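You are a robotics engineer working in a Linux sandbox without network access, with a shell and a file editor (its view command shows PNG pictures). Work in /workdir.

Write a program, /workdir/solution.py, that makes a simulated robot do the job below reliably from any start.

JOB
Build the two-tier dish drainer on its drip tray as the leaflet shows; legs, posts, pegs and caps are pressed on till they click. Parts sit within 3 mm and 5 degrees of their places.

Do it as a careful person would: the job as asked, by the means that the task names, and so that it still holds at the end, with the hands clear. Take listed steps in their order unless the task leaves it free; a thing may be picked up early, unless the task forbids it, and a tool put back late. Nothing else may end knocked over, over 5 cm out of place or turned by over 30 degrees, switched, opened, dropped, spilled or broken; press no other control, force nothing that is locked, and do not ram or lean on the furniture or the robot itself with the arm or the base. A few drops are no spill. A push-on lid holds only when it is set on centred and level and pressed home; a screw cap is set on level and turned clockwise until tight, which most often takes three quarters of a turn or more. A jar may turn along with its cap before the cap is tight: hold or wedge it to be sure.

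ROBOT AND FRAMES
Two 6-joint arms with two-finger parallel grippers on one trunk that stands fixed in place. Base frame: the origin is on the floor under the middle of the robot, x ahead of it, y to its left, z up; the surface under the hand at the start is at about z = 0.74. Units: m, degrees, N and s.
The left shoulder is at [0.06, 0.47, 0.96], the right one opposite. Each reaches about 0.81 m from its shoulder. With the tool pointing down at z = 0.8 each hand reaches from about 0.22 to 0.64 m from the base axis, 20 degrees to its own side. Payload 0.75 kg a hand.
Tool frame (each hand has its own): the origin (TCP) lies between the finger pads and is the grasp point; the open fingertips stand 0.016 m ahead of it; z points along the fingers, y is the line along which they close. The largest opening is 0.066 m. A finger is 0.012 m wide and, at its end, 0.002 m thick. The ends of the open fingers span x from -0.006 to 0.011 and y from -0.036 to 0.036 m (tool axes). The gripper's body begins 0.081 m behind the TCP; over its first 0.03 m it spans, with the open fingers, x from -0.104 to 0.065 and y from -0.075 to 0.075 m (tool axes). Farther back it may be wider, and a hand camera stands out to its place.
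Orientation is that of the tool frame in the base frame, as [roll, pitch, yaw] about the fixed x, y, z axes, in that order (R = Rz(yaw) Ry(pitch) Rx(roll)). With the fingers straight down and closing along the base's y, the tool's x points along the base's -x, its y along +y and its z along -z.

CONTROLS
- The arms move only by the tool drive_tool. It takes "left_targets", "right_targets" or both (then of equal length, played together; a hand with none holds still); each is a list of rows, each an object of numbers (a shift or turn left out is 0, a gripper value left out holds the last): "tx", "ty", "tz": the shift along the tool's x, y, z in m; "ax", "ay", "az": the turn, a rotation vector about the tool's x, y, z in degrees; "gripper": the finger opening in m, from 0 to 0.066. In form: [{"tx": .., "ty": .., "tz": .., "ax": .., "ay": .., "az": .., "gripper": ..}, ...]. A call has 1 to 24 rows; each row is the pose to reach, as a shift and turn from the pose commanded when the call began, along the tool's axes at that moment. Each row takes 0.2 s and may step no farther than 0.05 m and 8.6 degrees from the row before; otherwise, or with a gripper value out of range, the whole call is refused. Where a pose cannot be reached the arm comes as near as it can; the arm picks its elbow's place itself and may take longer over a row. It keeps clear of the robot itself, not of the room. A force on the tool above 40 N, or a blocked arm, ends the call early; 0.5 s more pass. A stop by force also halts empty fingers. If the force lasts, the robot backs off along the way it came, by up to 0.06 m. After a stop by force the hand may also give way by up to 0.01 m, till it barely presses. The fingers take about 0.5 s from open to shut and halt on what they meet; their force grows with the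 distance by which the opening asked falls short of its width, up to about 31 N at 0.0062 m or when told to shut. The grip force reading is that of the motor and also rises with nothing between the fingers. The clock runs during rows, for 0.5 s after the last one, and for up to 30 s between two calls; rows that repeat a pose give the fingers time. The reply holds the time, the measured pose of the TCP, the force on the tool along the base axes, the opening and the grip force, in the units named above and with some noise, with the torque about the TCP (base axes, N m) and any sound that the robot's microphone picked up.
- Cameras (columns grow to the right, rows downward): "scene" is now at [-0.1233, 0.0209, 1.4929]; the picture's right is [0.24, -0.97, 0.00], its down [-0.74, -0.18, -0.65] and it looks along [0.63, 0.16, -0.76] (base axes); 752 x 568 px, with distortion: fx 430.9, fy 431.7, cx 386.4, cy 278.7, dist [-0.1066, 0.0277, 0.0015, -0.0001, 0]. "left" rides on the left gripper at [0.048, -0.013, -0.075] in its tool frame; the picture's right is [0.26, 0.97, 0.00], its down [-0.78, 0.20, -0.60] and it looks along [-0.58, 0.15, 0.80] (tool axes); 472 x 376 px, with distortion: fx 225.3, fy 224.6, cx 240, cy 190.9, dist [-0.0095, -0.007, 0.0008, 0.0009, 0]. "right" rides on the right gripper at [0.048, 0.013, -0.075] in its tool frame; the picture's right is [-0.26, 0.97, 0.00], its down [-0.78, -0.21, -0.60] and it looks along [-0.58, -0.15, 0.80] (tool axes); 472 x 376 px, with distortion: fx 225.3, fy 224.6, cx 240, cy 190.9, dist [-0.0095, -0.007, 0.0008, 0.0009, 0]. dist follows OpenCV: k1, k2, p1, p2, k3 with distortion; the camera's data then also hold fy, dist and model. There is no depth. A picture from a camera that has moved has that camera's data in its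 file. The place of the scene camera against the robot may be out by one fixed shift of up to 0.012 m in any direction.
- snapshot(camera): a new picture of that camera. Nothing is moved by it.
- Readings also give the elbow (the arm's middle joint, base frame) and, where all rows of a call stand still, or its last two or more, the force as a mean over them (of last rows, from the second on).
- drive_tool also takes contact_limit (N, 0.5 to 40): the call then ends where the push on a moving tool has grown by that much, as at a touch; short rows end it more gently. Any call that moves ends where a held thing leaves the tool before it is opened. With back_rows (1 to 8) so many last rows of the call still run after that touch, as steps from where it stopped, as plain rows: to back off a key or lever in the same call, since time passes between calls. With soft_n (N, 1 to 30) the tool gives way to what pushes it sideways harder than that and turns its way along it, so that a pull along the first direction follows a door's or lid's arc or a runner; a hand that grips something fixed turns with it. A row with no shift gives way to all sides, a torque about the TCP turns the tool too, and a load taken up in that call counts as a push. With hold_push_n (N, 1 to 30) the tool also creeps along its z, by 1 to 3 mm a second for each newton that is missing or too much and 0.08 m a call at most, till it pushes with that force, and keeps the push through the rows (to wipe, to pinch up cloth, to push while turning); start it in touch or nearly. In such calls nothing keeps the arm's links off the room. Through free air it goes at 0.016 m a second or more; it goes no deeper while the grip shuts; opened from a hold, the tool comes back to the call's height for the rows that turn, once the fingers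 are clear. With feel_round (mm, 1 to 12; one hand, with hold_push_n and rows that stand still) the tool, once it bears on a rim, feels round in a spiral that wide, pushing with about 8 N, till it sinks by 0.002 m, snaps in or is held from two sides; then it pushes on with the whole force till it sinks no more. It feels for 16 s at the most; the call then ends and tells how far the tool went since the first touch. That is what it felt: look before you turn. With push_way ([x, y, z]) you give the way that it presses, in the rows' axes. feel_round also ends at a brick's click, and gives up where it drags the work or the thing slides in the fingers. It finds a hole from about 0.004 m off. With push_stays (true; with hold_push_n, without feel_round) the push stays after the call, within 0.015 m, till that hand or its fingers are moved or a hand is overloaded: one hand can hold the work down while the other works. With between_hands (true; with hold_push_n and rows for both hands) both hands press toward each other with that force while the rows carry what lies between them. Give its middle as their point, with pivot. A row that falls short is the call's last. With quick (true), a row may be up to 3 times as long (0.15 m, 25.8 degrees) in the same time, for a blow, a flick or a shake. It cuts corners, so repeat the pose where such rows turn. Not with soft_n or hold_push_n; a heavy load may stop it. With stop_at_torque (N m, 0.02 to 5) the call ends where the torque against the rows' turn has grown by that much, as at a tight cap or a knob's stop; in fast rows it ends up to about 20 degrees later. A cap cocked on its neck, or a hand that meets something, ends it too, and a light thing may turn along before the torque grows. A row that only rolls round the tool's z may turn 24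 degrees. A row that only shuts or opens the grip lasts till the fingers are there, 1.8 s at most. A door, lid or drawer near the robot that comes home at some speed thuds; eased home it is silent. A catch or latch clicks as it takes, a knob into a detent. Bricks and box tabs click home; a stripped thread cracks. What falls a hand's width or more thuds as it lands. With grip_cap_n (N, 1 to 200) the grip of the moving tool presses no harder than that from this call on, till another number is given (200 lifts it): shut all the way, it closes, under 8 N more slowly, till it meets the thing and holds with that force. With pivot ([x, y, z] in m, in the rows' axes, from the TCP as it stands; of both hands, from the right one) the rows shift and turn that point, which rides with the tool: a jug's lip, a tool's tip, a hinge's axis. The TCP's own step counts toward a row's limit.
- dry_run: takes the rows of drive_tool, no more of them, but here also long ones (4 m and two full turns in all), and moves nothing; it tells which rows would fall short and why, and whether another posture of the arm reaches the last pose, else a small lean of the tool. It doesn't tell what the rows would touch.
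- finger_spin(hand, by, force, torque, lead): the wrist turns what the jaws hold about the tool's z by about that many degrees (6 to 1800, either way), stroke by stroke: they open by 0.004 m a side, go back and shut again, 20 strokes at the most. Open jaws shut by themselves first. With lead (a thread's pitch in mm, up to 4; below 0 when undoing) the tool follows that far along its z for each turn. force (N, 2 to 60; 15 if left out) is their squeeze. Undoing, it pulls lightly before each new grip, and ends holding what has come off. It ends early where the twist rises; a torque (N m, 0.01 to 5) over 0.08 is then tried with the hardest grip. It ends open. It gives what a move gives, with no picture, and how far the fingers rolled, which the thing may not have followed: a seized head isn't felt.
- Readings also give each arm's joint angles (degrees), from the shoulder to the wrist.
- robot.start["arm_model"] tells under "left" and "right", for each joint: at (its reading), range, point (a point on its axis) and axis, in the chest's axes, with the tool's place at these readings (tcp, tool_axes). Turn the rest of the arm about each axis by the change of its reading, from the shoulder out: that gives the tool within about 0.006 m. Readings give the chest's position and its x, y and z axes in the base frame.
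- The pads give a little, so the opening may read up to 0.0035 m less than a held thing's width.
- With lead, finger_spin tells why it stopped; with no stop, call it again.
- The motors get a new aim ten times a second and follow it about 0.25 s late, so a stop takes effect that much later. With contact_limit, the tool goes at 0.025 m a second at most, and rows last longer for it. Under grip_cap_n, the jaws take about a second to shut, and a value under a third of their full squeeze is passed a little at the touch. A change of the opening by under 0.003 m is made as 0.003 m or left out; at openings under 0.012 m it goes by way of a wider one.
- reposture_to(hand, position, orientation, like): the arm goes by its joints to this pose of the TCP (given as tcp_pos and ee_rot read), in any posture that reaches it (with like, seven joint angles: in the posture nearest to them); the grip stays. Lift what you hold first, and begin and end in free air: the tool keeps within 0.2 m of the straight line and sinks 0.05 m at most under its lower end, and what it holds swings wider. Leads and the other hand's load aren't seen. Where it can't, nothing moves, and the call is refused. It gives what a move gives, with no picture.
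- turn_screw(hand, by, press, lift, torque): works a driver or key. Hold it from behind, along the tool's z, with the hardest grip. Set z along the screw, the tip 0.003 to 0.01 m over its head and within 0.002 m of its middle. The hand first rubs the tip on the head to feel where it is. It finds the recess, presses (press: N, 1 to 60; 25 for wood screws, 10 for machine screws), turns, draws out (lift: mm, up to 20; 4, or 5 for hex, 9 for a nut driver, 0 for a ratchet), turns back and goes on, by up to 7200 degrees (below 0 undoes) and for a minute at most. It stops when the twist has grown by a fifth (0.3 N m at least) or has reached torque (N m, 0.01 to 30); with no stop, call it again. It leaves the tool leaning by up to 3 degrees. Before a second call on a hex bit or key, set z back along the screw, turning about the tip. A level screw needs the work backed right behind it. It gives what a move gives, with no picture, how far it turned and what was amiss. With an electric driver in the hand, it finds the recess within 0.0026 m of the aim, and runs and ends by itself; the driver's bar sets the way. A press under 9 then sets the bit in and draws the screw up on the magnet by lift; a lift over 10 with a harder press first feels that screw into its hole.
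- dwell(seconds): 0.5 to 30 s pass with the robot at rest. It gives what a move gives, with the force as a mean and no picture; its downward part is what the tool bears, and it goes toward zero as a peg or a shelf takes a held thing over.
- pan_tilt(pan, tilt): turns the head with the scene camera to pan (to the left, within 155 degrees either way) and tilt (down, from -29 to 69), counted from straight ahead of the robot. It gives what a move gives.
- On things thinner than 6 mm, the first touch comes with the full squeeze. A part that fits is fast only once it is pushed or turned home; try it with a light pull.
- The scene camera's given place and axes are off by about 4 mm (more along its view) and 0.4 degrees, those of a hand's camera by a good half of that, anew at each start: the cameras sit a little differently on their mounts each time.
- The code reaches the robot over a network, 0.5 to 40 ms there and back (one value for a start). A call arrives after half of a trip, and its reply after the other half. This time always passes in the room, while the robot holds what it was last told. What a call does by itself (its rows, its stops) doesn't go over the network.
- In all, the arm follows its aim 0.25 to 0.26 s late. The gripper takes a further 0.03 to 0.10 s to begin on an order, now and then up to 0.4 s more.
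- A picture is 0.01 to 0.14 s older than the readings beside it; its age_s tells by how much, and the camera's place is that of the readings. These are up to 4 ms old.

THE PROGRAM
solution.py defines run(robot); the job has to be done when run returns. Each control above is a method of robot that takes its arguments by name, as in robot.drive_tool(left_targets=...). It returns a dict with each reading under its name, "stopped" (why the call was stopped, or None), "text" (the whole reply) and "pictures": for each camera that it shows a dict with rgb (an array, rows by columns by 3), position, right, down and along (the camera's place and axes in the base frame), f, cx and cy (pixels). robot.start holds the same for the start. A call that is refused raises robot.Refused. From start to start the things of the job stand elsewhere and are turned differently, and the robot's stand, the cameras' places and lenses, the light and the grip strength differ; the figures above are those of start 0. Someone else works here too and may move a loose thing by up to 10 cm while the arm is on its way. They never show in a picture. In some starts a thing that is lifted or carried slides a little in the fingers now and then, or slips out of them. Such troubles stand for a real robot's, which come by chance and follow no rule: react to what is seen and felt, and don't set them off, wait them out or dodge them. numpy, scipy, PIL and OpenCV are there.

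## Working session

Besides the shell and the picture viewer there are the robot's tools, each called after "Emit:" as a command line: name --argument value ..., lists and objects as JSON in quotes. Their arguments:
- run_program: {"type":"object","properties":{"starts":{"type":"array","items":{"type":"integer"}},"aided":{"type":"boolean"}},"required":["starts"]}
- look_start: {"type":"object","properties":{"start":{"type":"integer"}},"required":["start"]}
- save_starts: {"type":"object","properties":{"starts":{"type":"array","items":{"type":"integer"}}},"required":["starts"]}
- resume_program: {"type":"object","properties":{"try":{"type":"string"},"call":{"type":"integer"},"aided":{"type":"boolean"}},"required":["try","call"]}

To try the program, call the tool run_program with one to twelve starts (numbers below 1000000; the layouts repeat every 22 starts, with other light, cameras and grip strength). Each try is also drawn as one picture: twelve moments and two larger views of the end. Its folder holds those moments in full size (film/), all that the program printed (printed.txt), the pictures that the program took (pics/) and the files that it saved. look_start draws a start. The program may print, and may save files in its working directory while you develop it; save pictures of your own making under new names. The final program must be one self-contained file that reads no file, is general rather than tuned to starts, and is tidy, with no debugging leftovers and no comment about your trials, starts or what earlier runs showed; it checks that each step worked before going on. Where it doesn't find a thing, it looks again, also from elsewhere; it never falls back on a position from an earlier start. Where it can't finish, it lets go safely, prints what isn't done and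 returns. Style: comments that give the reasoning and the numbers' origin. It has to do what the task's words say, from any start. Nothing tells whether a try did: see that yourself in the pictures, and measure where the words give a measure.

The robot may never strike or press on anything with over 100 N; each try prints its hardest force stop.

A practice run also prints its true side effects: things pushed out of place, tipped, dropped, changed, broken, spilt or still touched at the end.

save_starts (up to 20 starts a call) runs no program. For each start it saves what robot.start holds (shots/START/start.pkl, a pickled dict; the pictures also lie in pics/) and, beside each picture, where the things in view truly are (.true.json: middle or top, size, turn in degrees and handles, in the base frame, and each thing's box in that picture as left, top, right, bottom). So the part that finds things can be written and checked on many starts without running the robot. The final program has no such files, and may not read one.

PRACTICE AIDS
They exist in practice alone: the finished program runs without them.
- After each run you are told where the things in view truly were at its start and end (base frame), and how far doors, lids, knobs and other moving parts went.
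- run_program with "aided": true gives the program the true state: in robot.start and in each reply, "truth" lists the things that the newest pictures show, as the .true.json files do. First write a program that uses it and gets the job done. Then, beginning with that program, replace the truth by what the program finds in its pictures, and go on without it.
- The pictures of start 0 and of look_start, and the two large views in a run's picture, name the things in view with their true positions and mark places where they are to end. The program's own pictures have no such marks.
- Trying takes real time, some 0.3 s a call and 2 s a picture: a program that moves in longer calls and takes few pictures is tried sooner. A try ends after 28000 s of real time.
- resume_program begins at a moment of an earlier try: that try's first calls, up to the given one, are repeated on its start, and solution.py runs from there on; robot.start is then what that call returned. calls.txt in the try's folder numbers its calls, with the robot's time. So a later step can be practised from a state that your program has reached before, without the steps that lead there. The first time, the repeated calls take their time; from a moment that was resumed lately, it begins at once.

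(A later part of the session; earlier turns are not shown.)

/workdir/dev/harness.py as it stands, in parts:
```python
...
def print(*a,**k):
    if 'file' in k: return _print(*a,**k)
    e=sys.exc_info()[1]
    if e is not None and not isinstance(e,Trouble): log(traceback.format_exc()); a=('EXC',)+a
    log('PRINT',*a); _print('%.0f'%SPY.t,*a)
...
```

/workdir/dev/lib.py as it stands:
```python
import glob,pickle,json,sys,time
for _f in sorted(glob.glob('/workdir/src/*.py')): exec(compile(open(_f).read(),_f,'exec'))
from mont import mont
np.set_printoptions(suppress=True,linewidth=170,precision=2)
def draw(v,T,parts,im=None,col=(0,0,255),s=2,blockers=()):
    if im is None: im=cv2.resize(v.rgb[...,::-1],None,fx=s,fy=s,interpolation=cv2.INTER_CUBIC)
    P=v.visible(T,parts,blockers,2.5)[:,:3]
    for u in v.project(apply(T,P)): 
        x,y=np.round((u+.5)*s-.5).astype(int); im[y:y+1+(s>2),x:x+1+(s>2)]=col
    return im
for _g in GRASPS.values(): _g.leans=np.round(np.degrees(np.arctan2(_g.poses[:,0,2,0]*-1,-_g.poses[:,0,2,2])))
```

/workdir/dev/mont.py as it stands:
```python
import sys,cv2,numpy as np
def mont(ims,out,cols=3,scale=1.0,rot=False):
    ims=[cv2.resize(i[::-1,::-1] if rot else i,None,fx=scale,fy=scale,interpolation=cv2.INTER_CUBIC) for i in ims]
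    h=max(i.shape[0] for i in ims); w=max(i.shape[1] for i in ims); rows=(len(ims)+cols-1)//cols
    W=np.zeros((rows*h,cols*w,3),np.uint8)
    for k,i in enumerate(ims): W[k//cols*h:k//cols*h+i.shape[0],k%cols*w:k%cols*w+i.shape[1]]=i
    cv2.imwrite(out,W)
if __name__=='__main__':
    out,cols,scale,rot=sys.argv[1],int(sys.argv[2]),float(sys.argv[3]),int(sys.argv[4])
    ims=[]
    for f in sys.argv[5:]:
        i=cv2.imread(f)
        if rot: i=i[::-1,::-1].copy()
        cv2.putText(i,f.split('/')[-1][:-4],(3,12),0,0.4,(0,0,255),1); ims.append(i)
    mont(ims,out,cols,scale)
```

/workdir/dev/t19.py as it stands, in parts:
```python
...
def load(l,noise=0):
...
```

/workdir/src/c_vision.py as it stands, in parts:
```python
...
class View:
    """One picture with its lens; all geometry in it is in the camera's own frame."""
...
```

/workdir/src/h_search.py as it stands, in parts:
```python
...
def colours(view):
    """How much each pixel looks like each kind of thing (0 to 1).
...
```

Emit:
run_program --starts '[199,205,209,210,214,215,216,200,212,213,218,219]' --aided true

```text
start 199: the program ran to its end; ended at 1472 s after 862 calls; force stops 0; side effects: none; picture: runs/026_start199/film.png
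truly, at the start (base frame, m): drip tray middle [0.507, -0.033, 0.751], turned -92.0 degrees; cutlery cup middle [0.729, -0.276, 0.783], turned 9.0 degrees; plate tier middle [0.406, 0.343, 0.761], turned 22.0 degrees; glass tier middle [0.58, -0.55, 0.761], turned -10.0 degrees; short leg middle [0.31, -0.01, 0.75], turned -10.0 degrees; long post middle [0.604, 0.396, 0.801], turned -89.0 degrees; corner cap middle [0.351, -0.134, 0.751], turned 37.0 degrees; short leg middle [0.64, 0.067, 0.75], turned -161.0 degrees; long post middle [0.605, 0.338, 0.801], turned -89.0 degrees; corner cap middle [0.586, -0.363, 0.751], turned -35.0 degrees; short leg middle [0.313, 0.166, 0.75], turned 22.0 degrees; long post middle [0.606, 0.28, 0.801], turned -89.0 degrees; corner cap middle [0.668, -0.136, 0.751], turned -166.0 degrees; short leg middle [0.506, 0.184, 0.75], turned -68.0 degrees; long post middle [0.606, 0.222, 0.801], turned -89.0 degrees; corner cap middle [0.292, 0.042, 0.751], turned 72.0 degrees
truly, at the end (base frame, m): drip tray middle [0.501, -0.032, 0.751], turned -93.0 degrees; cutlery cup middle [0.496, -0.157, 0.789], turned 78.0 degrees; plate tier middle [0.504, 0.003, 0.801], turned -93.0 degrees; glass tier middle [0.504, 0.003, 0.926], turned 87.0 degrees; short leg middle [0.563, -0.11, 0.771], turned -121.0 degrees; long post middle [0.563, -0.11, 0.864], turned -83.0 degrees; corner cap middle [0.444, 0.116, 0.946], turned 79.0 degrees; short leg middle [0.573, 0.109, 0.771], turned 176.0 degrees; long post middle [0.574, 0.109, 0.864], turned -122.0 degrees; corner cap middle [0.434, -0.104, 0.947], turned -110.0 degrees; short leg middle [0.443, 0.115, 0.771], turned 59.0 degrees; long post middle [0.433, -0.104, 0.864], turned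 -89.0 degrees; corner cap middle [0.564, -0.11, 0.946], turned -16.0 degrees; short leg middle [0.433, -0.104, 0.771], turned 148.0 degrees; long post middle [0.444, 0.116, 0.864], turned -131.0 degrees; corner cap middle [0.574, 0.11, 0.946], turned 152.0 degrees
1053 Looking the work over: the cap has slid too far in the fingers to be pressed
1080 Looking the work over: the cap is not where it was
1112 Looking the work over: the drainer is not where it was
1158 Looking the work over: the drainer is not where it was
1202 Looking the work over: the drainer is not where it was
1245 Looking the work over: the drainer is not where it was
1370 Looking the work over: the right hand has no room
1472 built 18 of 18, cpu 191

start 205: the program ran to its end; ended at 534 s after 205 calls; force stops 0; side effects: none; picture: runs/026_start205/film.png
truly, at the start (base frame, m): drip tray middle [0.49, -0.13, 0.751], turned -90.0 degrees; cutlery cup middle [0.62, -0.477, 0.783], turned 87.0 degrees; plate tier middle [0.344, 0.243, 0.761], turned 126.0 degrees; glass tier middle [0.391, -0.55, 0.761], turned -131.0 degrees; short leg middle [0.641, -0.136, 0.75], turned -171.0 degrees; long post middle [0.639, 0.194, 0.801], turned -89.0 degrees; corner cap middle [0.363, -0.287, 0.751], turned 13.0 degrees; short leg middle [0.368, 0.059, 0.75], turned 108.0 degrees; long post middle [0.64, 0.136, 0.801], turned -89.0 degrees; corner cap middle [0.319, -0.337, 0.751], turned -39.0 degrees; short leg middle [0.276, -0.105, 0.75], turned 84.0 degrees; long post middle [0.641, 0.078, 0.801], turned -89.0 degrees; corner cap middle [0.348, -0.117, 0.751], turned 91.0 degrees; short leg middle [0.344, -0.045, 0.75], turned 26.0 degrees; long post middle [0.641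, 0.02, 0.801], turned -89.0 degrees; corner cap middle [0.315, -0.289, 0.751], turned -63.0 degrees
truly, at the end (base frame, m): drip tray middle [0.49, -0.13, 0.751], turned -90.0 degrees; cutlery cup middle [0.62, -0.477, 0.783], turned 87.0 degrees; plate tier middle [0.344, 0.243, 0.761], turned 126.0 degrees; glass tier middle [0.391, -0.55, 0.761], turned -131.0 degrees; short leg middle [0.641, -0.136, 0.75], turned -171.0 degrees; long post middle [0.639, 0.194, 0.801], turned -89.0 degrees; corner cap middle [0.363, -0.287, 0.751], turned 13.0 degrees; short leg middle [0.368, 0.059, 0.75], turned 108.0 degrees; long post middle [0.64, 0.136, 0.801], turned -89.0 degrees; corner cap middle [0.319, -0.337, 0.751], turned -39.0 degrees; short leg middle [0.276, -0.105, 0.75], turned 84.0 degrees; long post middle [0.641, 0.078, 0.801], turned -89.0 degrees; corner cap middle [0.348, -0.117, 0.751], turned 91.0 degrees; short leg middle [0.344, -0.045, 0.75], turned 26.0 degrees; long post middle [0.641, 0.02, 0.801], turned -89.0 degrees; corner cap middle [0.315, -0.289, 0.751], turned -63.0 degrees
48 Looking the work over: the left camera does not find the tray
103 Looking the work over: the left camera does not find the tray
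154 Looking the work over: the left camera does not find the tray
202 Looking the work over: the left camera does not find the tray
426 Looking the work over: no leg can be brought to its seat
475 Looking the work over: no leg can be brought to its seat
505 Looking the work over: no leg can be brought to its seat
534 built 0 of 18, cpu 199

start 209: the program ran to its end; ended at 377 s after 173 calls; force stops 1, the hardest at 43 N; side effects: none; picture: runs/026_start209/film.png
truly, at the start (base frame, m): drip tray middle [0.492, -0.12, 0.751], turned -89.0 degrees; cutlery cup middle [0.695, -0.474, 0.783], turned -45.0 degrees; plate tier middle [0.432, 0.188, 0.761], turned -90.0 degrees; glass tier middle [0.386, -0.527, 0.761], turned -103.0 degrees; short leg middle [0.634, -0.151, 0.75], turned 47.0 degrees; long post middle [0.58, 0.289, 0.801], turned -94.0 degrees; corner cap middle [0.359, -0.35, 0.751], turned -125.0 degrees; short leg middle [0.647, 0.059, 0.75], turned 38.0 degrees; long post middle [0.576, 0.231, 0.801], turned -94.0 degrees; corner cap middle [0.359, -0.143, 0.751], turned -93.0 degrees; short leg middle [0.315, 0.14, 0.75], turned 17.0 degrees; long post middle [0.572, 0.173, 0.801], turned -94.0 degrees; corner cap middle [0.357, -0.092, 0.751], turned 17.0 degrees; short leg middle [0.279, 0.031, 0.75], turned 6.0 degrees; long post middle [0.568, 0.115, 0.801], turned -94.0 degrees; corner cap middle [0.288, -0.318, 0.751], turned -30.0 degrees
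truly, at the end (base frame, m): drip tray middle [0.491, -0.121, 0.751], turned -89.0 degrees; cutlery cup middle [0.695, -0.474, 0.783], turned -45.0 degrees; plate tier middle [0.432, 0.188, 0.761], turned -90.0 degrees; glass tier middle [0.386, -0.527, 0.761], turned -103.0 degrees; short leg middle [0.558, -0.195, 0.771], turned 160.0 degrees; long post middle [0.58, 0.289, 0.801], turned -94.0 degrees; corner cap middle [0.359, -0.35, 0.751], turned -125.0 degrees; short leg middle [0.647, 0.059, 0.75], turned 38.0 degrees; long post middle [0.576, 0.231, 0.801], turned -94.0 degrees; corner cap middle [0.359, -0.143, 0.751], turned -93.0 degrees; short leg middle [0.468, -0.063, 0.757], turned -94.0 degrees; long post middle [0.572, 0.173, 0.801], turned -94.0 degrees; corner cap middle [0.357, -0.092, 0.751], turned 17.0 degrees; short leg middle [0.428, -0.197, 0.771], turned -44.0 degrees; long post middle [0.568, 0.115, 0.801], turned -94.0 degrees; corner cap middle [0.288, -0.318, 0.751], turned -30.0 degrees
308 Looking the work over: the left arm stopped: stopped in row 3 (left hand): the force on the tool passed its limit at 43 N (the readings are from after the stop); the commanded pose is now the measured one
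310 Looking the work over: there is no way for the left arm
314 Looking the work over: there is no way for the left arm
317 Looking the work over: there is no way for the left arm
321 Looking the work over: there is no way for the left arm
324 Looking the work over: there is no way for the left arm
328 Looking the work over: there is no way for the left arm
331 Looking the work over: there is no way for the left arm
331 Looking the work over: there is no way for the left arm
331 Looking the work over: there is no way for the left arm
331 Looking the work over: there is no way for the left arm
331 Looking the work over: there is no way for the left arm
331 Looking the work over: there is no way for the left arm
331 Looking the work over: there is no way for the left arm
331 Looking the work over: there is no way for the left arm
331 Looking the work over: there is no way for the left arm
331 Looking the work over: there is no way for the left arm
331 Looking the work over: there is no way for the left arm
331 Looking the work over: there is no way for the left arm
331 Looking the work over: there is no way for the left arm
331 Looking the work over: there is no way for the left arm
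331 Looking the work over: there is no way for the left arm
331 Looking the work over: there is no way for the left arm
331 Looking the work over: there is no way for the left arm
331 Looking the work over: there is no way for the left arm
331 Looking the work over: there is no way for the left arm
331 Looking the work over: there is no way for the left arm
331 Looking the work over: there is no way for the left arm
331 Looking the work over: there is no way for the left arm
331 Looking the work over: there is no way for the left arm
366 Looking the work over: the leg slipped out of the left hand
377 built 2 of 18, cpu 88

start 210: the program ran to its end; ended at 1027 s after 602 calls; force stops 0; side effects: none; picture: runs/026_start210/film.png
truly, at the start (base frame, m): drip tray middle [0.54, -0.13, 0.751], turned -90.0 degrees; cutlery cup middle [0.648, -0.356, 0.783], turned -133.0 degrees; plate tier middle [0.502, 0.193, 0.761], turned -90.0 degrees; glass tier middle [0.502, -0.583, 0.761], turned -46.0 degrees; short leg middle [0.338, 0.037, 0.75], turned 163.0 degrees; long post middle [0.671, 0.289, 0.801], turned -97.0 degrees; corner cap middle [0.347, -0.283, 0.751], turned 113.0 degrees; short leg middle [0.409, -0.081, 0.75], turned -124.0 degrees; long post middle [0.664, 0.232, 0.801], turned -97.0 degrees; corner cap middle [0.397, 0.016, 0.751], turned 114.0 degrees; short leg middle [0.382, 0.159, 0.75], turned -148.0 degrees; long post middle [0.657, 0.174, 0.801], turned -97.0 degrees; corner cap middle [0.317, -0.139, 0.751], turned -125.0 degrees; short leg middle [0.379, -0.192, 0.75], turned -102.0 degrees; long post middle [0.65, 0.116, 0.801], turned -97.0 degrees; corner cap middle [0.346, -0.405, 0.751], turned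 -12.0 degrees
truly, at the end (base frame, m): drip tray middle [0.538, -0.127, 0.751], turned -90.0 degrees; cutlery cup middle [0.539, -0.253, 0.789], turned -91.0 degrees; plate tier middle [0.538, -0.092, 0.801], turned -90.0 degrees; glass tier middle [0.538, -0.092, 0.926], turned 90.0 degrees; short leg middle [0.473, 0.018, 0.771], turned 167.0 degrees; long post middle [0.473, -0.202, 0.864], turned 50.0 degrees; corner cap middle [0.347, -0.283, 0.751], turned 113.0 degrees; short leg middle [0.603, -0.202, 0.771], turned -130.0 degrees; long post middle [0.603, -0.202, 0.864], turned 58.0 degrees; corner cap middle [0.397, 0.016, 0.751], turned 114.0 degrees; long post middle [0.473, 0.018, 0.864], turned -134.0 degrees; corner cap middle [0.317, -0.139, 0.751], turned -125.0 degrees; short leg middle [0.473, -0.202, 0.771], turned 157.0 degrees; long post middle [0.603, 0.018, 0.864], turned -121.0 degrees; corner cap middle [0.346, -0.405, 0.751], turned -12.0 degrees; drying peg middle [0.538, -0.157, 0.945], turned -180.0 degrees
271 Looking the work over: the right hand has no room
945 Looking the work over: no peg can be brought to its seat
972 Looking the work over: no peg can be brought to its seat
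996 Looking the work over: no peg can be brought to its seat
1027 built 13 of 18, cpu 133

start 214: the program ran to its end; ended at 1174 s after 668 calls; force stops 0; side effects: none; picture: runs/026_start214/film.png
truly, at the start (base frame, m): drip tray middle [0.537, -0.12, 0.751], turned -91.0 degrees; cutlery cup middle [0.77, -0.508, 0.783], turned -134.0 degrees; plate tier middle [0.506, 0.243, 0.761], turned -94.0 degrees; glass tier middle [0.441, -0.47, 0.761], turned 132.0 degrees; short leg middle [0.341, 0.211, 0.75], turned -97.0 degrees; long post middle [0.726, 0.325, 0.801], turned -94.0 degrees; corner cap middle [0.376, 0.156, 0.751], turned 43.0 degrees; short leg middle [0.327, -0.123, 0.75], turned 107.0 degrees; long post middle [0.722, 0.267, 0.801], turned -94.0 degrees; corner cap middle [0.661, -0.085, 0.751], turned -35.0 degrees; short leg middle [0.37, 0.047, 0.75], turned -6.0 degrees; long post middle [0.717, 0.209, 0.801], turned -94.0 degrees; corner cap middle [0.309, 0.083, 0.751], turned -177.0 degrees; short leg middle [0.406, -0.117, 0.75], turned -35.0 degrees; long post middle [0.713, 0.151, 0.801], turned -94.0 degrees; corner cap middle [0.338, -0.244, 0.751], turned 73.0 degrees
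truly, at the end (base frame, m): drip tray middle [0.534, -0.12, 0.751], turned -92.0 degrees; cutlery cup middle [0.53, -0.246, 0.789], turned -41.0 degrees; plate tier middle [0.535, -0.086, 0.801], turned -92.0 degrees; glass tier middle [0.535, -0.086, 0.926], turned -92.0 degrees; short leg middle [0.603, 0.023, 0.771], turned 136.0 degrees; long post middle [0.474, 0.026, 0.864], turned -148.0 degrees; corner cap middle [0.604, 0.022, 0.946], turned -4.0 degrees; short leg middle [0.467, -0.194, 0.771], turned 158.0 degrees; long post middle [0.597, -0.198, 0.864], turned -33.0 degrees; corner cap middle [0.467, -0.194, 0.946], turned -103.0 degrees; short leg middle [0.473, 0.026, 0.771], turned 170.0 degrees; long post middle [0.604, 0.022, 0.864], turned -119.0 degrees; corner cap middle [0.474, 0.026, 0.946], turned -115.0 degrees; short leg middle [0.597, -0.197, 0.771], turned 171.0 degrees; long post middle [0.467, -0.194, 0.864], turned -122.0 degrees; corner cap middle [0.597, -0.198, 0.946], turned 118.0 degrees
1174 built 18 of 18, cpu 128

start 215: the program ran to its end; ended at 1166 s after 656 calls; force stops 0; side effects: none; picture: runs/026_start215/film.png
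truly, at the start (base frame, m): drip tray middle [0.493, 0.08, 0.751], turned -90.0 degrees; cutlery cup middle [0.633, -0.072, 0.783], turned 1.0 degrees; plate tier middle [0.369, 0.378, 0.761], turned 179.0 degrees; glass tier middle [0.433, -0.342, 0.761], turned 93.0 degrees; short leg middle [0.357, 0.152, 0.75], turned 126.0 degrees; long post middle [0.593, 0.479, 0.801], turned -72.0 degrees; corner cap middle [0.581, -0.15, 0.751], turned -66.0 degrees; short leg middle [0.361, -0.135, 0.75], turned 13.0 degrees; long post middle [0.611, 0.424, 0.801], turned -72.0 degrees; corner cap middle [0.291, -0.208, 0.751], turned 17.0 degrees; short leg middle [0.375, 0.057, 0.75], turned 88.0 degrees; long post middle [0.629, 0.369, 0.801], turned -72.0 degrees; corner cap middle [0.649, 0.133, 0.751], turned -154.0 degrees; short leg middle [0.34, 0.214, 0.75], turned -31.0 degrees; long post middle [0.647, 0.314, 0.801], turned -72.0 degrees; corner cap middle [0.314, -0.002, 0.751], turned -78.0 degrees
truly, at the end (base frame, m): drip tray middle [0.489, 0.078, 0.751], turned -90.0 degrees; cutlery cup middle [0.489, -0.047, 0.789], turned 42.0 degrees; plate tier middle [0.489, 0.112, 0.801], turned 90.0 degrees; glass tier middle [0.489, 0.112, 0.926], turned -90.0 degrees; short leg middle [0.554, 0.223, 0.771], turned -142.0 degrees; long post middle [0.424, 0.002, 0.864], turned -89.0 degrees; corner cap middle [0.424, 0.002, 0.946], turned -47.0 degrees; long post middle [0.424, 0.222, 0.864], turned -77.0 degrees; corner cap middle [0.554, 0.002, 0.946], turned -66.0 degrees; short leg middle [0.424, 0.003, 0.771], turned -138.0 degrees; long post middle [0.554, 0.222, 0.864], turned -78.0 degrees; corner cap middle [0.554, 0.222, 0.946], turned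 -90.0 degrees; short leg middle [0.424, 0.223, 0.771], turned -140.0 degrees; long post middle [0.554, 0.002, 0.864], turned -79.0 degrees; corner cap middle [0.424, 0.222, 0.946], turned -48.0 degrees; drying peg middle [0.488, 0.111, 0.946], turned -129.0 degrees
346 Looking the work over: the leg is not where it was
1166 built 18 of 18, cpu 148

start 216: the program ran to its end; ended at 1228 s after 683 calls; force stops 0; side effects: none; picture: runs/026_start216/film.png
truly, at the start (base frame, m): drip tray middle [0.5, -0.114, 0.751], turned -91.0 degrees; cutlery cup middle [0.656, -0.587, 0.783], turned 95.0 degrees; plate tier middle [0.425, 0.2, 0.761], turned -90.0 degrees; glass tier middle [0.394, -0.512, 0.761], turned 19.0 degrees; short leg middle [0.361, -0.119, 0.75], turned -104.0 degrees; long post middle [0.655, 0.179, 0.801], turned -87.0 degrees; corner cap middle [0.289, -0.361, 0.751], turned -80.0 degrees; short leg middle [0.363, 0.009, 0.75], turned -52.0 degrees; long post middle [0.658, 0.121, 0.801], turned -87.0 degrees; corner cap middle [0.284, -0.147, 0.751], turned 0.0 degrees; short leg middle [0.285, 0.019, 0.75], turned -155.0 degrees; long post middle [0.662, 0.063, 0.801], turned -87.0 degrees; corner cap middle [0.354, -0.286, 0.751], turned 9.0 degrees; short leg middle [0.284, -0.214, 0.75], turned 155.0 degrees; long post middle [0.665, 0.005, 0.801], turned -87.0 degrees; corner cap middle [0.317, -0.056, 0.751], turned -64.0 degrees
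truly, at the end (base frame, m): drip tray middle [0.497, -0.113, 0.751], turned -90.0 degrees; cutlery cup middle [0.497, -0.238, 0.789], turned 162.0 degrees; plate tier middle [0.497, -0.078, 0.801], turned -90.0 degrees; glass tier middle [0.497, -0.078, 0.926], turned -90.0 degrees; short leg middle [0.431, -0.188, 0.771], turned 159.0 degrees; long post middle [0.432, 0.032, 0.864], turned -134.0 degrees; corner cap middle [0.431, -0.187, 0.946], turned -26.0 degrees; long post middle [0.561, -0.189, 0.864], turned 9.0 degrees; corner cap middle [0.563, 0.032, 0.946], turned 41.0 degrees; short leg middle [0.433, 0.032, 0.771], turned 147.0 degrees; long post middle [0.562, 0.031, 0.864], turned -84.0 degrees; corner cap middle [0.561, -0.188, 0.946], turned 89.0 degrees; short leg middle [0.561, -0.188, 0.771], turned -122.0 degrees; long post middle [0.431, -0.188, 0.864], turned -125.0 degrees; corner cap middle [0.433, 0.033, 0.946], turned -70.0 degrees; drying peg middle [0.496, -0.144, 0.945], turned -84.0 degrees
361 Looking the work over: the leg is not where it was
1228 built 18 of 18, cpu 133

start 200: the program ran to its end; ended at 1198 s after 679 calls; force stops 0; side effects: none; picture: runs/026_start200/film.png
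truly, at the start (base frame, m): drip tray middle [0.458, 0.064, 0.751], turned -92.0 degrees; cutlery cup middle [0.623, -0.184, 0.783], turned -49.0 degrees; plate tier middle [0.405, 0.412, 0.761], turned 12.0 degrees; glass tier middle [0.477, -0.282, 0.761], turned -91.0 degrees; short leg middle [0.616, 0.065, 0.75], turned 6.0 degrees; long post middle [0.656, 0.467, 0.801], turned -96.0 degrees; corner cap middle [0.264, 0.189, 0.751], turned -162.0 degrees; short leg middle [0.323, 0.251, 0.75], turned -43.0 degrees; long post middle [0.651, 0.409, 0.801], turned -96.0 degrees; corner cap middle [0.317, -0.121, 0.751], turned -169.0 degrees; short leg middle [0.279, -0.052, 0.75], turned -163.0 degrees; long post middle [0.645, 0.351, 0.801], turned -96.0 degrees; corner cap middle [0.348, -0.167, 0.751], turned -80.0 degrees; short leg middle [0.295, 0.105, 0.75], turned 44.0 degrees; long post middle [0.639, 0.294, 0.801], turned -96.0 degrees; corner cap middle [0.285, 0.031, 0.751], turned -131.0 degrees
truly, at the end (base frame, m): drip tray middle [0.455, 0.065, 0.751], turned -92.0 degrees; cutlery cup middle [0.452, -0.06, 0.789], turned -11.0 degrees; plate tier middle [0.457, 0.101, 0.801], turned -92.0 degrees; glass tier middle [0.456, 0.101, 0.926], turned -92.0 degrees; short leg middle [0.395, 0.212, 0.771], turned -173.0 degrees; long post middle [0.389, -0.007, 0.864], turned -158.0 degrees; corner cap middle [0.525, 0.209, 0.946], turned -47.0 degrees; long post middle [0.525, 0.209, 0.864], turned -115.0 degrees; corner cap middle [0.518, -0.011, 0.946], turned -121.0 degrees; short leg middle [0.518, -0.012, 0.771], turned -174.0 degrees; long post middle [0.395, 0.213, 0.864], turned -155.0 degrees; corner cap middle [0.388, -0.007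, 0.946], turned -121.0 degrees; short leg middle [0.388, -0.008, 0.771], turned 161.0 degrees; long post middle [0.518, -0.011, 0.864], turned -141.0 degrees; corner cap middle [0.395, 0.212, 0.946], turned -128.0 degrees; drying peg middle [0.456, 0.101, 0.945], turned -87.0 degrees
171 Looking the work over: the right hand has no room
810 Looking the work over: the glass tier slipped out of the right hand
1198 built 18 of 18, cpu 179

start 212: the program ran to its end; ended at 1257 s after 742 calls; force stops 0; side effects: none; picture: runs/026_start212/film.png
truly, at the start (base frame, m): drip tray middle [0.521, -0.097, 0.751], turned -94.0 degrees; cutlery cup middle [0.583, -0.621, 0.783], turned -32.0 degrees; plate tier middle [0.442, 0.23, 0.761], turned -94.0 degrees; glass tier middle [0.359, -0.44, 0.761], turned 133.0 degrees; short leg middle [0.334, -0.024, 0.75], turned 40.0 degrees; long post middle [0.62, 0.32, 0.801], turned -96.0 degrees; corner cap middle [0.307, 0.134, 0.751], turned -147.0 degrees; short leg middle [0.302, -0.189, 0.75], turned -98.0 degrees; long post middle [0.614, 0.262, 0.801], turned -96.0 degrees; corner cap middle [0.658, -0.25, 0.751], turned 117.0 degrees; short leg middle [0.32, 0.042, 0.75], turned 60.0 degrees; long post middle [0.608, 0.205, 0.801], turned -96.0 degrees; corner cap middle [0.387, -0.189, 0.751], turned 117.0 degrees; short leg middle [0.297, -0.088, 0.75], turned 107.0 degrees; long post middle [0.602, 0.147, 0.801], turned -96.0 degrees; corner cap middle [0.36, -0.128, 0.751], turned 39.0 degrees
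truly, at the end (base frame, m): drip tray middle [0.518, -0.099, 0.751], turned -94.0 degrees; cutlery cup middle [0.51, -0.224, 0.789], turned 45.0 degrees; plate tier middle [0.521, -0.063, 0.801], turned -94.0 degrees; glass tier middle [0.521, -0.064, 0.926], turned -94.0 degrees; short leg middle [0.464, 0.051, 0.771], turned -108.0 degrees; long post middle [0.594, 0.042, 0.864], turned -92.0 degrees; corner cap middle [0.594, 0.041, 0.946], turned -62.0 degrees; short leg middle [0.448, -0.169, 0.771], turned 167.0 degrees; long post middle [0.578, -0.178, 0.864], turned 42.0 degrees; corner cap middle [0.464, 0.051, 0.946], turned 139.0 degrees; short leg middle [0.594, 0.041, 0.771], turned 168.0 degrees; long post middle [0.464, 0.051, 0.864], turned -129.0 degrees; corner cap middle [0.578, -0.178, 0.946], turned 156.0 degrees; short leg middle [0.578, -0.178, 0.771], turned 167.0 degrees; long post middle [0.448, -0.168, 0.864], turned -80.0 degrees; corner cap middle [0.448, -0.168, 0.946], turned 42.0 degrees
957 Looking the work over: the right hand has no room
1006 Looking the work over: the peg has slid too far in the fingers to be pressed
1022 Looking the work over: the peg slipped out of the right hand
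1257 built 18 of 18, cpu 142

start 213: the program ran to its end; ended at 1345 s after 754 calls; force stops 0; side effects: none; picture: runs/026_start213/film.png
truly, at the start (base frame, m): drip tray middle [0.49, -0.03, 0.751], turned -90.0 degrees; cutlery cup middle [0.628, -0.541, 0.783], turned -147.0 degrees; plate tier middle [0.457, 0.284, 0.761], turned -95.0 degrees; glass tier middle [0.44, -0.352, 0.761], turned -90.0 degrees; short leg middle [0.606, -0.051, 0.75], turned -109.0 degrees; long post middle [0.588, 0.383, 0.801], turned -89.0 degrees; corner cap middle [0.345, 0.123, 0.751], turned 65.0 degrees; short leg middle [0.314, 0.202, 0.75], turned -78.0 degrees; long post middle [0.589, 0.325, 0.801], turned -89.0 degrees; corner cap middle [0.633, -0.134, 0.751], turned -176.0 degrees; short leg middle [0.322, 0.341, 0.75], turned -88.0 degrees; long post middle [0.59, 0.267, 0.801], turned -89.0 degrees; corner cap middle [0.288, -0.359, 0.751], turned -48.0 degrees; short leg middle [0.337, 0.01, 0.75], turned -66.0 degrees; long post middle [0.591, 0.209, 0.801], turned -89.0 degrees; corner cap middle [0.294, -0.062, 0.751], turned 112.0 degrees
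truly, at the end (base frame, m): drip tray middle [0.458, -0.028, 0.751], turned -91.0 degrees; cutlery cup middle [0.457, -0.153, 0.789], turned -67.0 degrees; plate tier middle [0.459, 0.007, 0.801], turned -91.0 degrees; glass tier middle [0.459, 0.006, 0.926], turned 89.0 degrees; long post middle [0.395, 0.118, 0.864], turned -150.0 degrees; corner cap middle [0.525, 0.116, 0.946], turned 43.0 degrees; short leg middle [0.393, -0.103, 0.771], turned -61.0 degrees; long post middle [0.523, -0.104, 0.864], turned -165.0 degrees; corner cap middle [0.523, -0.104, 0.946], turned -147.0 degrees; long post middle [0.525, 0.116, 0.864], turned -89.0 degrees; corner cap middle [0.393, -0.103, 0.946], turned -46.0 degrees; short leg middle [0.395, 0.117, 0.771], turned -144.0 degrees; long post middle [0.393, -0.102, 0.864], turned -121.0 degrees; corner cap middle [0.395, 0.117, 0.946], turned 122.0 degrees; drying peg middle [0.458, -0.06, 0.945], turned 176.0 degrees; drying peg middle [0.459, 0.072, 0.946], turned -163.0 degrees
90 Looking the work over: the right camera does not find the tray
469 Looking the work over: the leg slipped out of the left hand
1235 Looking the work over: the cap slipped out of the right hand
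1247 Looking the work over: the right hand has no room
1345 built 18 of 18, cpu 179

start 218: the program ran to its end; ended at 1076 s after 626 calls; force stops 0; side effects: none; picture: runs/026_start218/film.png
truly, at the start (base frame, m): drip tray middle [0.49, 0.02, 0.751], turned -90.0 degrees; cutlery cup middle [0.653, -0.298, 0.783], turned -43.0 degrees; plate tier middle [0.439, 0.349, 0.761], turned -90.0 degrees; glass tier middle [0.455, -0.403, 0.761], turned -89.0 degrees; short leg middle [0.297, -0.124, 0.75], turned 34.0 degrees; long post middle [0.609, 0.44, 0.801], turned -93.0 degrees; corner cap middle [0.332, -0.309, 0.751], turned 125.0 degrees; short leg middle [0.301, -0.025, 0.75], turned 145.0 degrees; long post middle [0.606, 0.382, 0.801], turned -93.0 degrees; corner cap middle [0.617, 0.038, 0.751], turned -4.0 degrees; short leg middle [0.291, 0.201, 0.75], turned 94.0 degrees; long post middle [0.603, 0.325, 0.801], turned -93.0 degrees; corner cap middle [0.3, 0.029, 0.751], turned 137.0 degrees; short leg middle [0.377, -0.072, 0.75], turned 82.0 degrees; long post middle [0.6, 0.267, 0.801], turned -93.0 degrees; corner cap middle [0.368, 0.047, 0.751], turned 151.0 degrees
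truly, at the end (base frame, m): drip tray middle [0.486, 0.018, 0.751], turned -90.0 degrees; cutlery cup middle [0.486, -0.107, 0.789], turned -9.0 degrees; plate tier middle [0.486, 0.054, 0.801], turned 90.0 degrees; glass tier middle [0.486, 0.054, 0.926], turned -90.0 degrees; short leg middle [0.421, -0.057, 0.771], turned -171.0 degrees; long post middle [0.551, -0.056, 0.864], turned -89.0 degrees; corner cap middle [0.421, -0.056, 0.946], turned -150.0 degrees; short leg middle [0.421, 0.163, 0.771], turned -119.0 degrees; long post middle [0.551, 0.164, 0.864], turned -92.0 degrees; corner cap middle [0.42, 0.164, 0.946], turned 37.0 degrees; short leg middle [0.551, 0.163, 0.771], turned -151.0 degrees; long post middle [0.421, -0.057, 0.864], turned -112.0 degrees; corner cap middle [0.55, 0.165, 0.946], turned -161.0 degrees; long post middle [0.421, 0.163, 0.864], turned -101.0 degrees; corner cap middle [0.551, -0.055, 0.946], turned 151.0 degrees; drying peg middle [0.485, 0.12, 0.945], turned -136.0 degrees
1076 built 18 of 18, cpu 139

start 219: the program ran to its end; ended at 1135 s after 665 calls; force stops 0; side effects: none; picture: runs/026_start219/film.png
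truly, at the start (base frame, m): drip tray middle [0.49, -0.03, 0.751], turned -90.0 degrees; cutlery cup middle [0.633, -0.369, 0.783], turned -4.0 degrees; plate tier middle [0.455, 0.285, 0.761], turned -94.0 degrees; glass tier middle [0.411, -0.384, 0.761], turned -94.0 degrees; short leg middle [0.31, -0.085, 0.75], turned 128.0 degrees; long post middle [0.65, 0.313, 0.801], turned -96.0 degrees; corner cap middle [0.262, -0.262, 0.751], turned -101.0 degrees; short leg middle [0.314, 0.088, 0.75], turned 119.0 degrees; long post middle [0.644, 0.255, 0.801], turned -96.0 degrees; corner cap middle [0.337, -0.203, 0.751], turned -26.0 degrees; short leg middle [0.288, -0.147, 0.75], turned -124.0 degrees; long post middle [0.638, 0.197, 0.801], turned -96.0 degrees; corner cap middle [0.369, 0.059, 0.751], turned 22.0 degrees; short leg middle [0.353, -0.021, 0.75], turned -9.0 degrees; long post middle [0.631, 0.14, 0.801], turned -96.0 degrees; corner cap middle [0.272, 0.152, 0.751], turned 118.0 degrees
truly, at the end (base frame, m): drip tray middle [0.487, -0.032, 0.751], turned -90.0 degrees; cutlery cup middle [0.487, -0.157, 0.789], turned 38.0 degrees; plate tier middle [0.486, 0.002, 0.801], turned 90.0 degrees; glass tier middle [0.486, 0.002, 0.926], turned 90.0 degrees; short leg middle [0.422, -0.107, 0.771], turned 169.0 degrees; long post middle [0.421, 0.112, 0.864], turned -105.0 degrees; corner cap middle [0.552, -0.107, 0.946], turned -172.0 degrees; short leg middle [0.421, 0.113, 0.771], turned -137.0 degrees; long post middle [0.422, -0.108, 0.864], turned -158.0 degrees; corner cap middle [0.422, -0.108, 0.946], turned 5.0 degrees; short leg middle [0.552, -0.106, 0.771], turned 179.0 degrees; long post middle [0.551, 0.113, 0.864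], turned -111.0 degrees; corner cap middle [0.55, 0.113, 0.946], turned 22.0 degrees; short leg middle [0.551, 0.114, 0.771], turned -167.0 degrees; long post middle [0.552, -0.107, 0.864], turned -154.0 degrees; corner cap middle [0.42, 0.112, 0.946], turned 169.0 degrees
1135 built 18 of 18, cpu 124
```

```bash
cd /workdir; grep -v STATE runs/026_start205/log.txt | cut -c1-150 | head -50
```

```text
  7   13.2   fit 0 tray share 0.74 n 496 off [-2.6 -8.3 10.8  0.1  0.3  0.3] 0.3s
  7   13.2 stock 5s {} {'post': 2, 'peg': 3, 'cap': 1}
  9   21.4   fit 1 tray share 0.74 n 505 off [ 2.5 -1.5  0.8 -0.1  0.   0. ] 0.3s
  9   21.4 stock 4s {} {'leg': 1, 'post': 1, 'peg': 3}
 11   27.2   fit 2 tray share 0.71 n 494 off [ 0.6  0.4 -0.1  0.1  0.1 -0. ] 0.2s
 11   27.2 stock 4s {} {'peg': 3}
 14   40.1   fit 3 tray share 0.59 n 546 off [-11.6   1.   -6.2  -1.    1.3   1.7] 0.5s
 16   45.3   fit 4 tray share 0.65 n 542 off [ 8.5  6.   3.5  0.6 -0.2  0.3] 0.4s
 18   48.3   fit 5 tray share 0.67 n 730 off [ 5.7 -0.1 -0.6  0.5 -0.3  0.1] 0.2s
 18   48.3 PRINT Looking the work over: the left camera does not find the tray
 23   59.8   fit 6 tray share 0.72 n 495 off [-1.5 -6.9  9.2  0.3  0.4  0.4] 0.2s
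 23   59.8 stock 4s {} {'post': 2, 'peg': 3, 'cap': 1}
 25   66.6   fit 7 tray share 0.73 n 506 off [ 2.6 -1.4  1.4 -0.  -0.   0.1] 0.4s
 25   66.6 stock 4s {} {'leg': 1, 'post': 1, 'peg': 3}
 27   72.5   fit 8 tray share 0.72 n 493 off [-0.2  0.3  0.3  0.1  0.1 -0.1] 0.3s
 27   72.5 stock 5s {} {'peg': 3}
 30   87.1   fit 9 tray share 0.67 n 742 off [-3.3 16.   3.5  1.  -0.   2.5] 0.6s
 32   92.0   fit 10 tray share 0.66 n 662 off [ 0.3  3.4  1.6 -0.1 -0.1 -0.2] 0.6s
 34   97.0   fit 11 tray share 0.73 n 594 off [ 3.9  0.3  0.6  0.  -0.  -0.1] 0.2s
 36   99.5   fit 12 tray share 0.67 n 653 off [ 0.3  0.2 -0.5  0.1  0.  -0. ] 0.2s
 38  101.1   fit 13 tray share 0.71 n 783 off [-0.2 -0.2  0.3  0.   0.1  0. ] 0.3s
 40  103.4   fit 14 tray share 0.66 n 715 off [-0.3 -0.2 -0.2 -0.1  0.  -0.1] 0.2s
 40  103.4 PRINT Looking the work over: the left camera does not find the tray
 45  115.1   fit 15 tray share 0.73 n 496 off [-1.7 -7.5  9.9  0.2  0.3  0.4] 0.3s
 45  115.1 stock 5s {} {'post': 2, 'peg': 3, 'cap': 1}
 47  123.4   fit 16 tray share 0.73 n 506 off [ 2.7 -1.7  1.2 -0.1 -0.  -0.1] 0.3s
 47  123.4 stock 4s {} {'post': 1, 'peg': 3}
 49  129.1   fit 17 tray share 0.72 n 495 off [0.5 0.4 0.1 0.1 0.1 0. ] 0.2s
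 49  129.1 stock 3s {} {'peg': 3}
 52  142.2   fit 18 tray share 0.69 n 627 off [ 1.  19.8  4.2  1.  -0.3  2.4] 0.6s
 54  146.8   fit 19 tray share 0.67 n 623 off [-0.8  0.2  0.4 -0.4  0.  -0.3] 0.5s
 56  151.3   fit 20 tray share 0.64 n 658 off [ 2.2  0.4  2.1  0.1 -0.3 -0.1] 0.2s
 58  153.8   fit 21 tray share 0.66 n 700 off [-1.2 -0.9  1.2  0.4 -0.1  0.2] 0.2s
 58  153.8 PRINT Looking the work over: the left camera does not find the tray
 63  166.1   fit 22 tray share 0.73 n 496 off [-1.7 -7.1  9.6  0.3  0.3  0.4] 0.2s
 63  166.1 stock 4s {} {'post': 2, 'peg': 3, 'cap': 1}
 65  173.0   fit 23 tray share 0.73 n 506 off [ 2.6 -2.   1.5 -0.1  0.1  0.1] 0.3s
 65  173.0 stock 3s {} {'peg': 3}
 67  178.4   fit 24 tray share 0.72 n 495 off [ 0.2  0.5  0.2  0.1  0.1 -0.1] 0.2s
 67  178.4 stock 4s {} {'peg': 3}
 70  191.2   fit 25 tray share 0.66 n 527 off [-5.4 13.3 -8.8 -0.1  1.5  2.1] 0.5s
 72  194.9   fit 26 tray share 0.68 n 709 off [ 3.8  2.1  2.2 -0.  -0.4 -0. ] 0.5s
 74  197.8   fit 27 tray share 0.66 n 673 off [ 2.2  1.3  3.1  0.  -0.3 -0.2] 0.2s
 76  199.8   fit 28 tray share 0.65 n 525 off [ 0.1 -0.7  0.   0.  -0.1 -0. ] 0.2s
 78  201.9   fit 29 tray share 0.70 n 729 off [ 0.6  0.6 -0.4 -0.3 -0.  -0.2] 0.2s
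 78  201.9 PRINT Looking the work over: the left camera does not find the tray
 83  213.1   fit 30 tray share 0.72 n 496 off [-2.2 -7.9 10.4  0.2  0.4  0.3] 0.2s
 83  213.1 stock 4s {} {'post': 2, 'peg': 3, 'cap': 1}
 85  219.7   fit 31 tray share 0.73 n 506 off [ 2.6 -0.9  1.1 -0.1  0.1  0. ] 0.3s
 85  219.7 stock 3s {} {'peg': 3}
```

View /workdir/runs/026_start205/fit000.jpg

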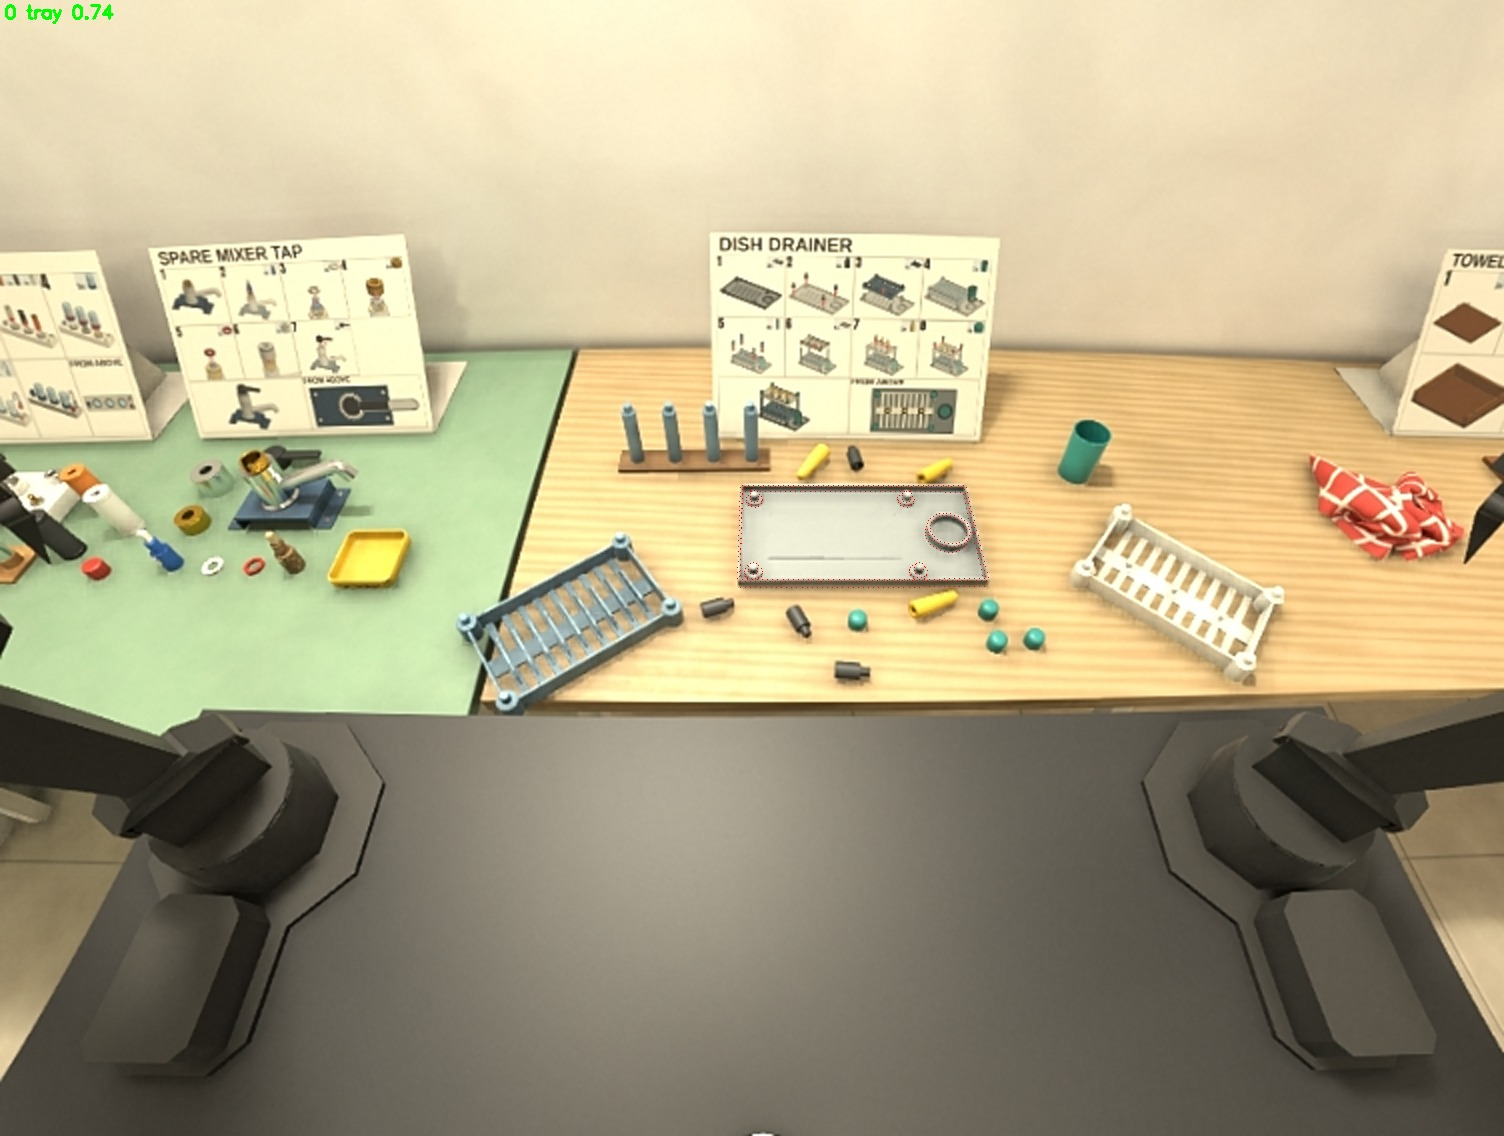

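```bash
cd /workdir/dev; ls t*.py | tr '\n' ' '; cat > t44.py <<'E'
from lib import *
d=pickle.load(open(sys.argv[1],'rb')); v=View(d['pic']); v.pose=d['pose']; v.free=d['free']; p=colours(v)
rgb=cv2.GaussianBlur(v.rgb.astype(np.float32),(0,0),.5)+12; r,g,b=np.moveaxis(rgb,2,0)
warm=(r>1.05*g)&(r<1.35*g)&(b<.88*g)&(b>.6*g)&(g>80); ref=np.median(rgb[warm],0); print(warm.mean(),ref)
for n,(x,y) in dict(table=(1100,660),table2=(1200,420),wall=(1100,200),wall2=(1300,100),peg=(935,603),post=(670,435),cap=(996,641),tray=(850,530),green=(300,650),leg=(848,672),leaf=(950,250),plat=(750,900)).items():
    c=rgb[y//2-1:y//2+2,x//2-1:x//2+2].mean((0,1)); q=np.log(c/ref); print(n,c.round(),np.round([q[0]-q[1],q[1],q[2]-q[1]],2))
cv2.imwrite('/tmp/a.png',np.vstack([np.dstack([p['wood'],p['green'],p['peg']]),np.dstack([p['post'],p['cap'],p['leg']])])[:, :]*255)
E
python t44.py ../runs/026_start205/fit000.pkl
```

```text
t1.py t10.py t11.py t12.py t13.py t14.py t15.py t16.py t17.py t18.py t18b.py t19.py t2.py t20.py t21.py t22.py t22b.py t23.py t24.py t25.py t26.py t27.py t28.py t29.py t3.py t30.py t31.py t32.py t33.py t4.py t40.py t41.py t42.py t43.py t5.py t6.py t7.py t8.py t9.py truthw.py 0.44000739811207673 [246.71 225.52 182.12]
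table [267. 244. 172.] [-0.    0.08 -0.14]
table2 [250. 206. 141.] [ 0.1  -0.09 -0.17]
wall [248. 230. 195.] [-0.02  0.02  0.05]
wall2 [250. 230. 196.] [-0.01  0.02  0.05]
peg [266. 252.  97.] [-0.04  0.11 -0.74]
post [119. 129. 117.] [-0.17 -0.56  0.12]
cap [139. 236. 209.] [-0.62  0.05  0.09]
tray [248. 248. 225.] [-0.09  0.09  0.12]
green [214. 242. 186.] [-0.21  0.07 -0.05]
leg [108. 103.  92.] [-0.05 -0.78  0.1 ]
leaf [267. 267. 222.] [-0.09  0.17  0.03]
plat [170. 164. 147.] [-0.05 -0.32  0.1 ][ WARN:0@0.707] global loadsave.cpp:1063 imwrite_ Unsupported depth image for selected encoder is fallbacked to CV_8U.
```

View /tmp/a.png

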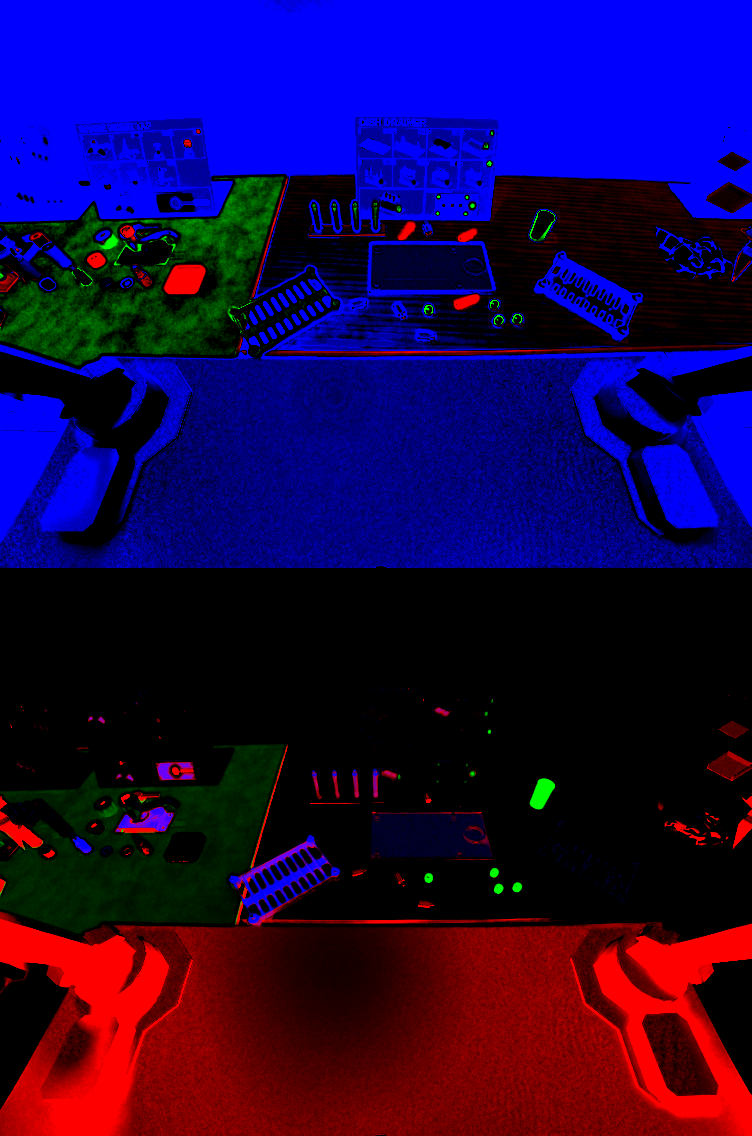

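Emit:
save_starts --starts '[300,301,302,303,304,305,306,307,308,309,310,311,312,313,314,315,316,317,318,319]'

```text
shots/300: start.pkl, pics/000_scene.true.json, pics/000_right.true.json, pics/000_left.true.json
shots/301: start.pkl, pics/000_scene.true.json, pics/000_right.true.json, pics/000_left.true.json
shots/302: start.pkl, pics/000_scene.true.json, pics/000_right.true.json, pics/000_left.true.json
shots/303: start.pkl, pics/000_scene.true.json, pics/000_right.true.json, pics/000_left.true.json
shots/304: start.pkl, pics/000_scene.true.json, pics/000_right.true.json, pics/000_left.true.json
shots/305: start.pkl, pics/000_scene.true.json, pics/000_right.true.json, pics/000_left.true.json
shots/306: start.pkl, pics/000_scene.true.json, pics/000_right.true.json, pics/000_left.true.json
shots/307: start.pkl, pics/000_scene.true.json, pics/000_right.true.json, pics/000_left.true.json
shots/308: start.pkl, pics/000_scene.true.json, pics/000_right.true.json, pics/000_left.true.json
shots/309: start.pkl, pics/000_scene.true.json, pics/000_right.true.json, pics/000_left.true.json
shots/310: start.pkl, pics/000_scene.true.json, pics/000_right.true.json, pics/000_left.true.json
shots/311: start.pkl, pics/000_scene.true.json, pics/000_right.true.json, pics/000_left.true.json
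shots/312: start.pkl, pics/000_scene.true.json, pics/000_right.true.json, pics/000_left.true.json
shots/313: start.pkl, pics/000_scene.true.json, pics/000_right.true.json, pics/000_left.true.json
shots/314: start.pkl, pics/000_scene.true.json, pics/000_right.true.json, pics/000_left.true.json
shots/315: start.pkl, pics/000_scene.true.json, pics/000_right.true.json, pics/000_left.true.json
shots/316: start.pkl, pics/000_scene.true.json, pics/000_right.true.json, pics/000_left.true.json
shots/317: start.pkl, pics/000_scene.true.json, pics/000_right.true.json, pics/000_left.true.json
shots/318: start.pkl, pics/000_scene.true.json, pics/000_right.true.json, pics/000_left.true.json
shots/319: start.pkl, pics/000_scene.true.json, pics/000_right.true.json, pics/000_left.true.json
```

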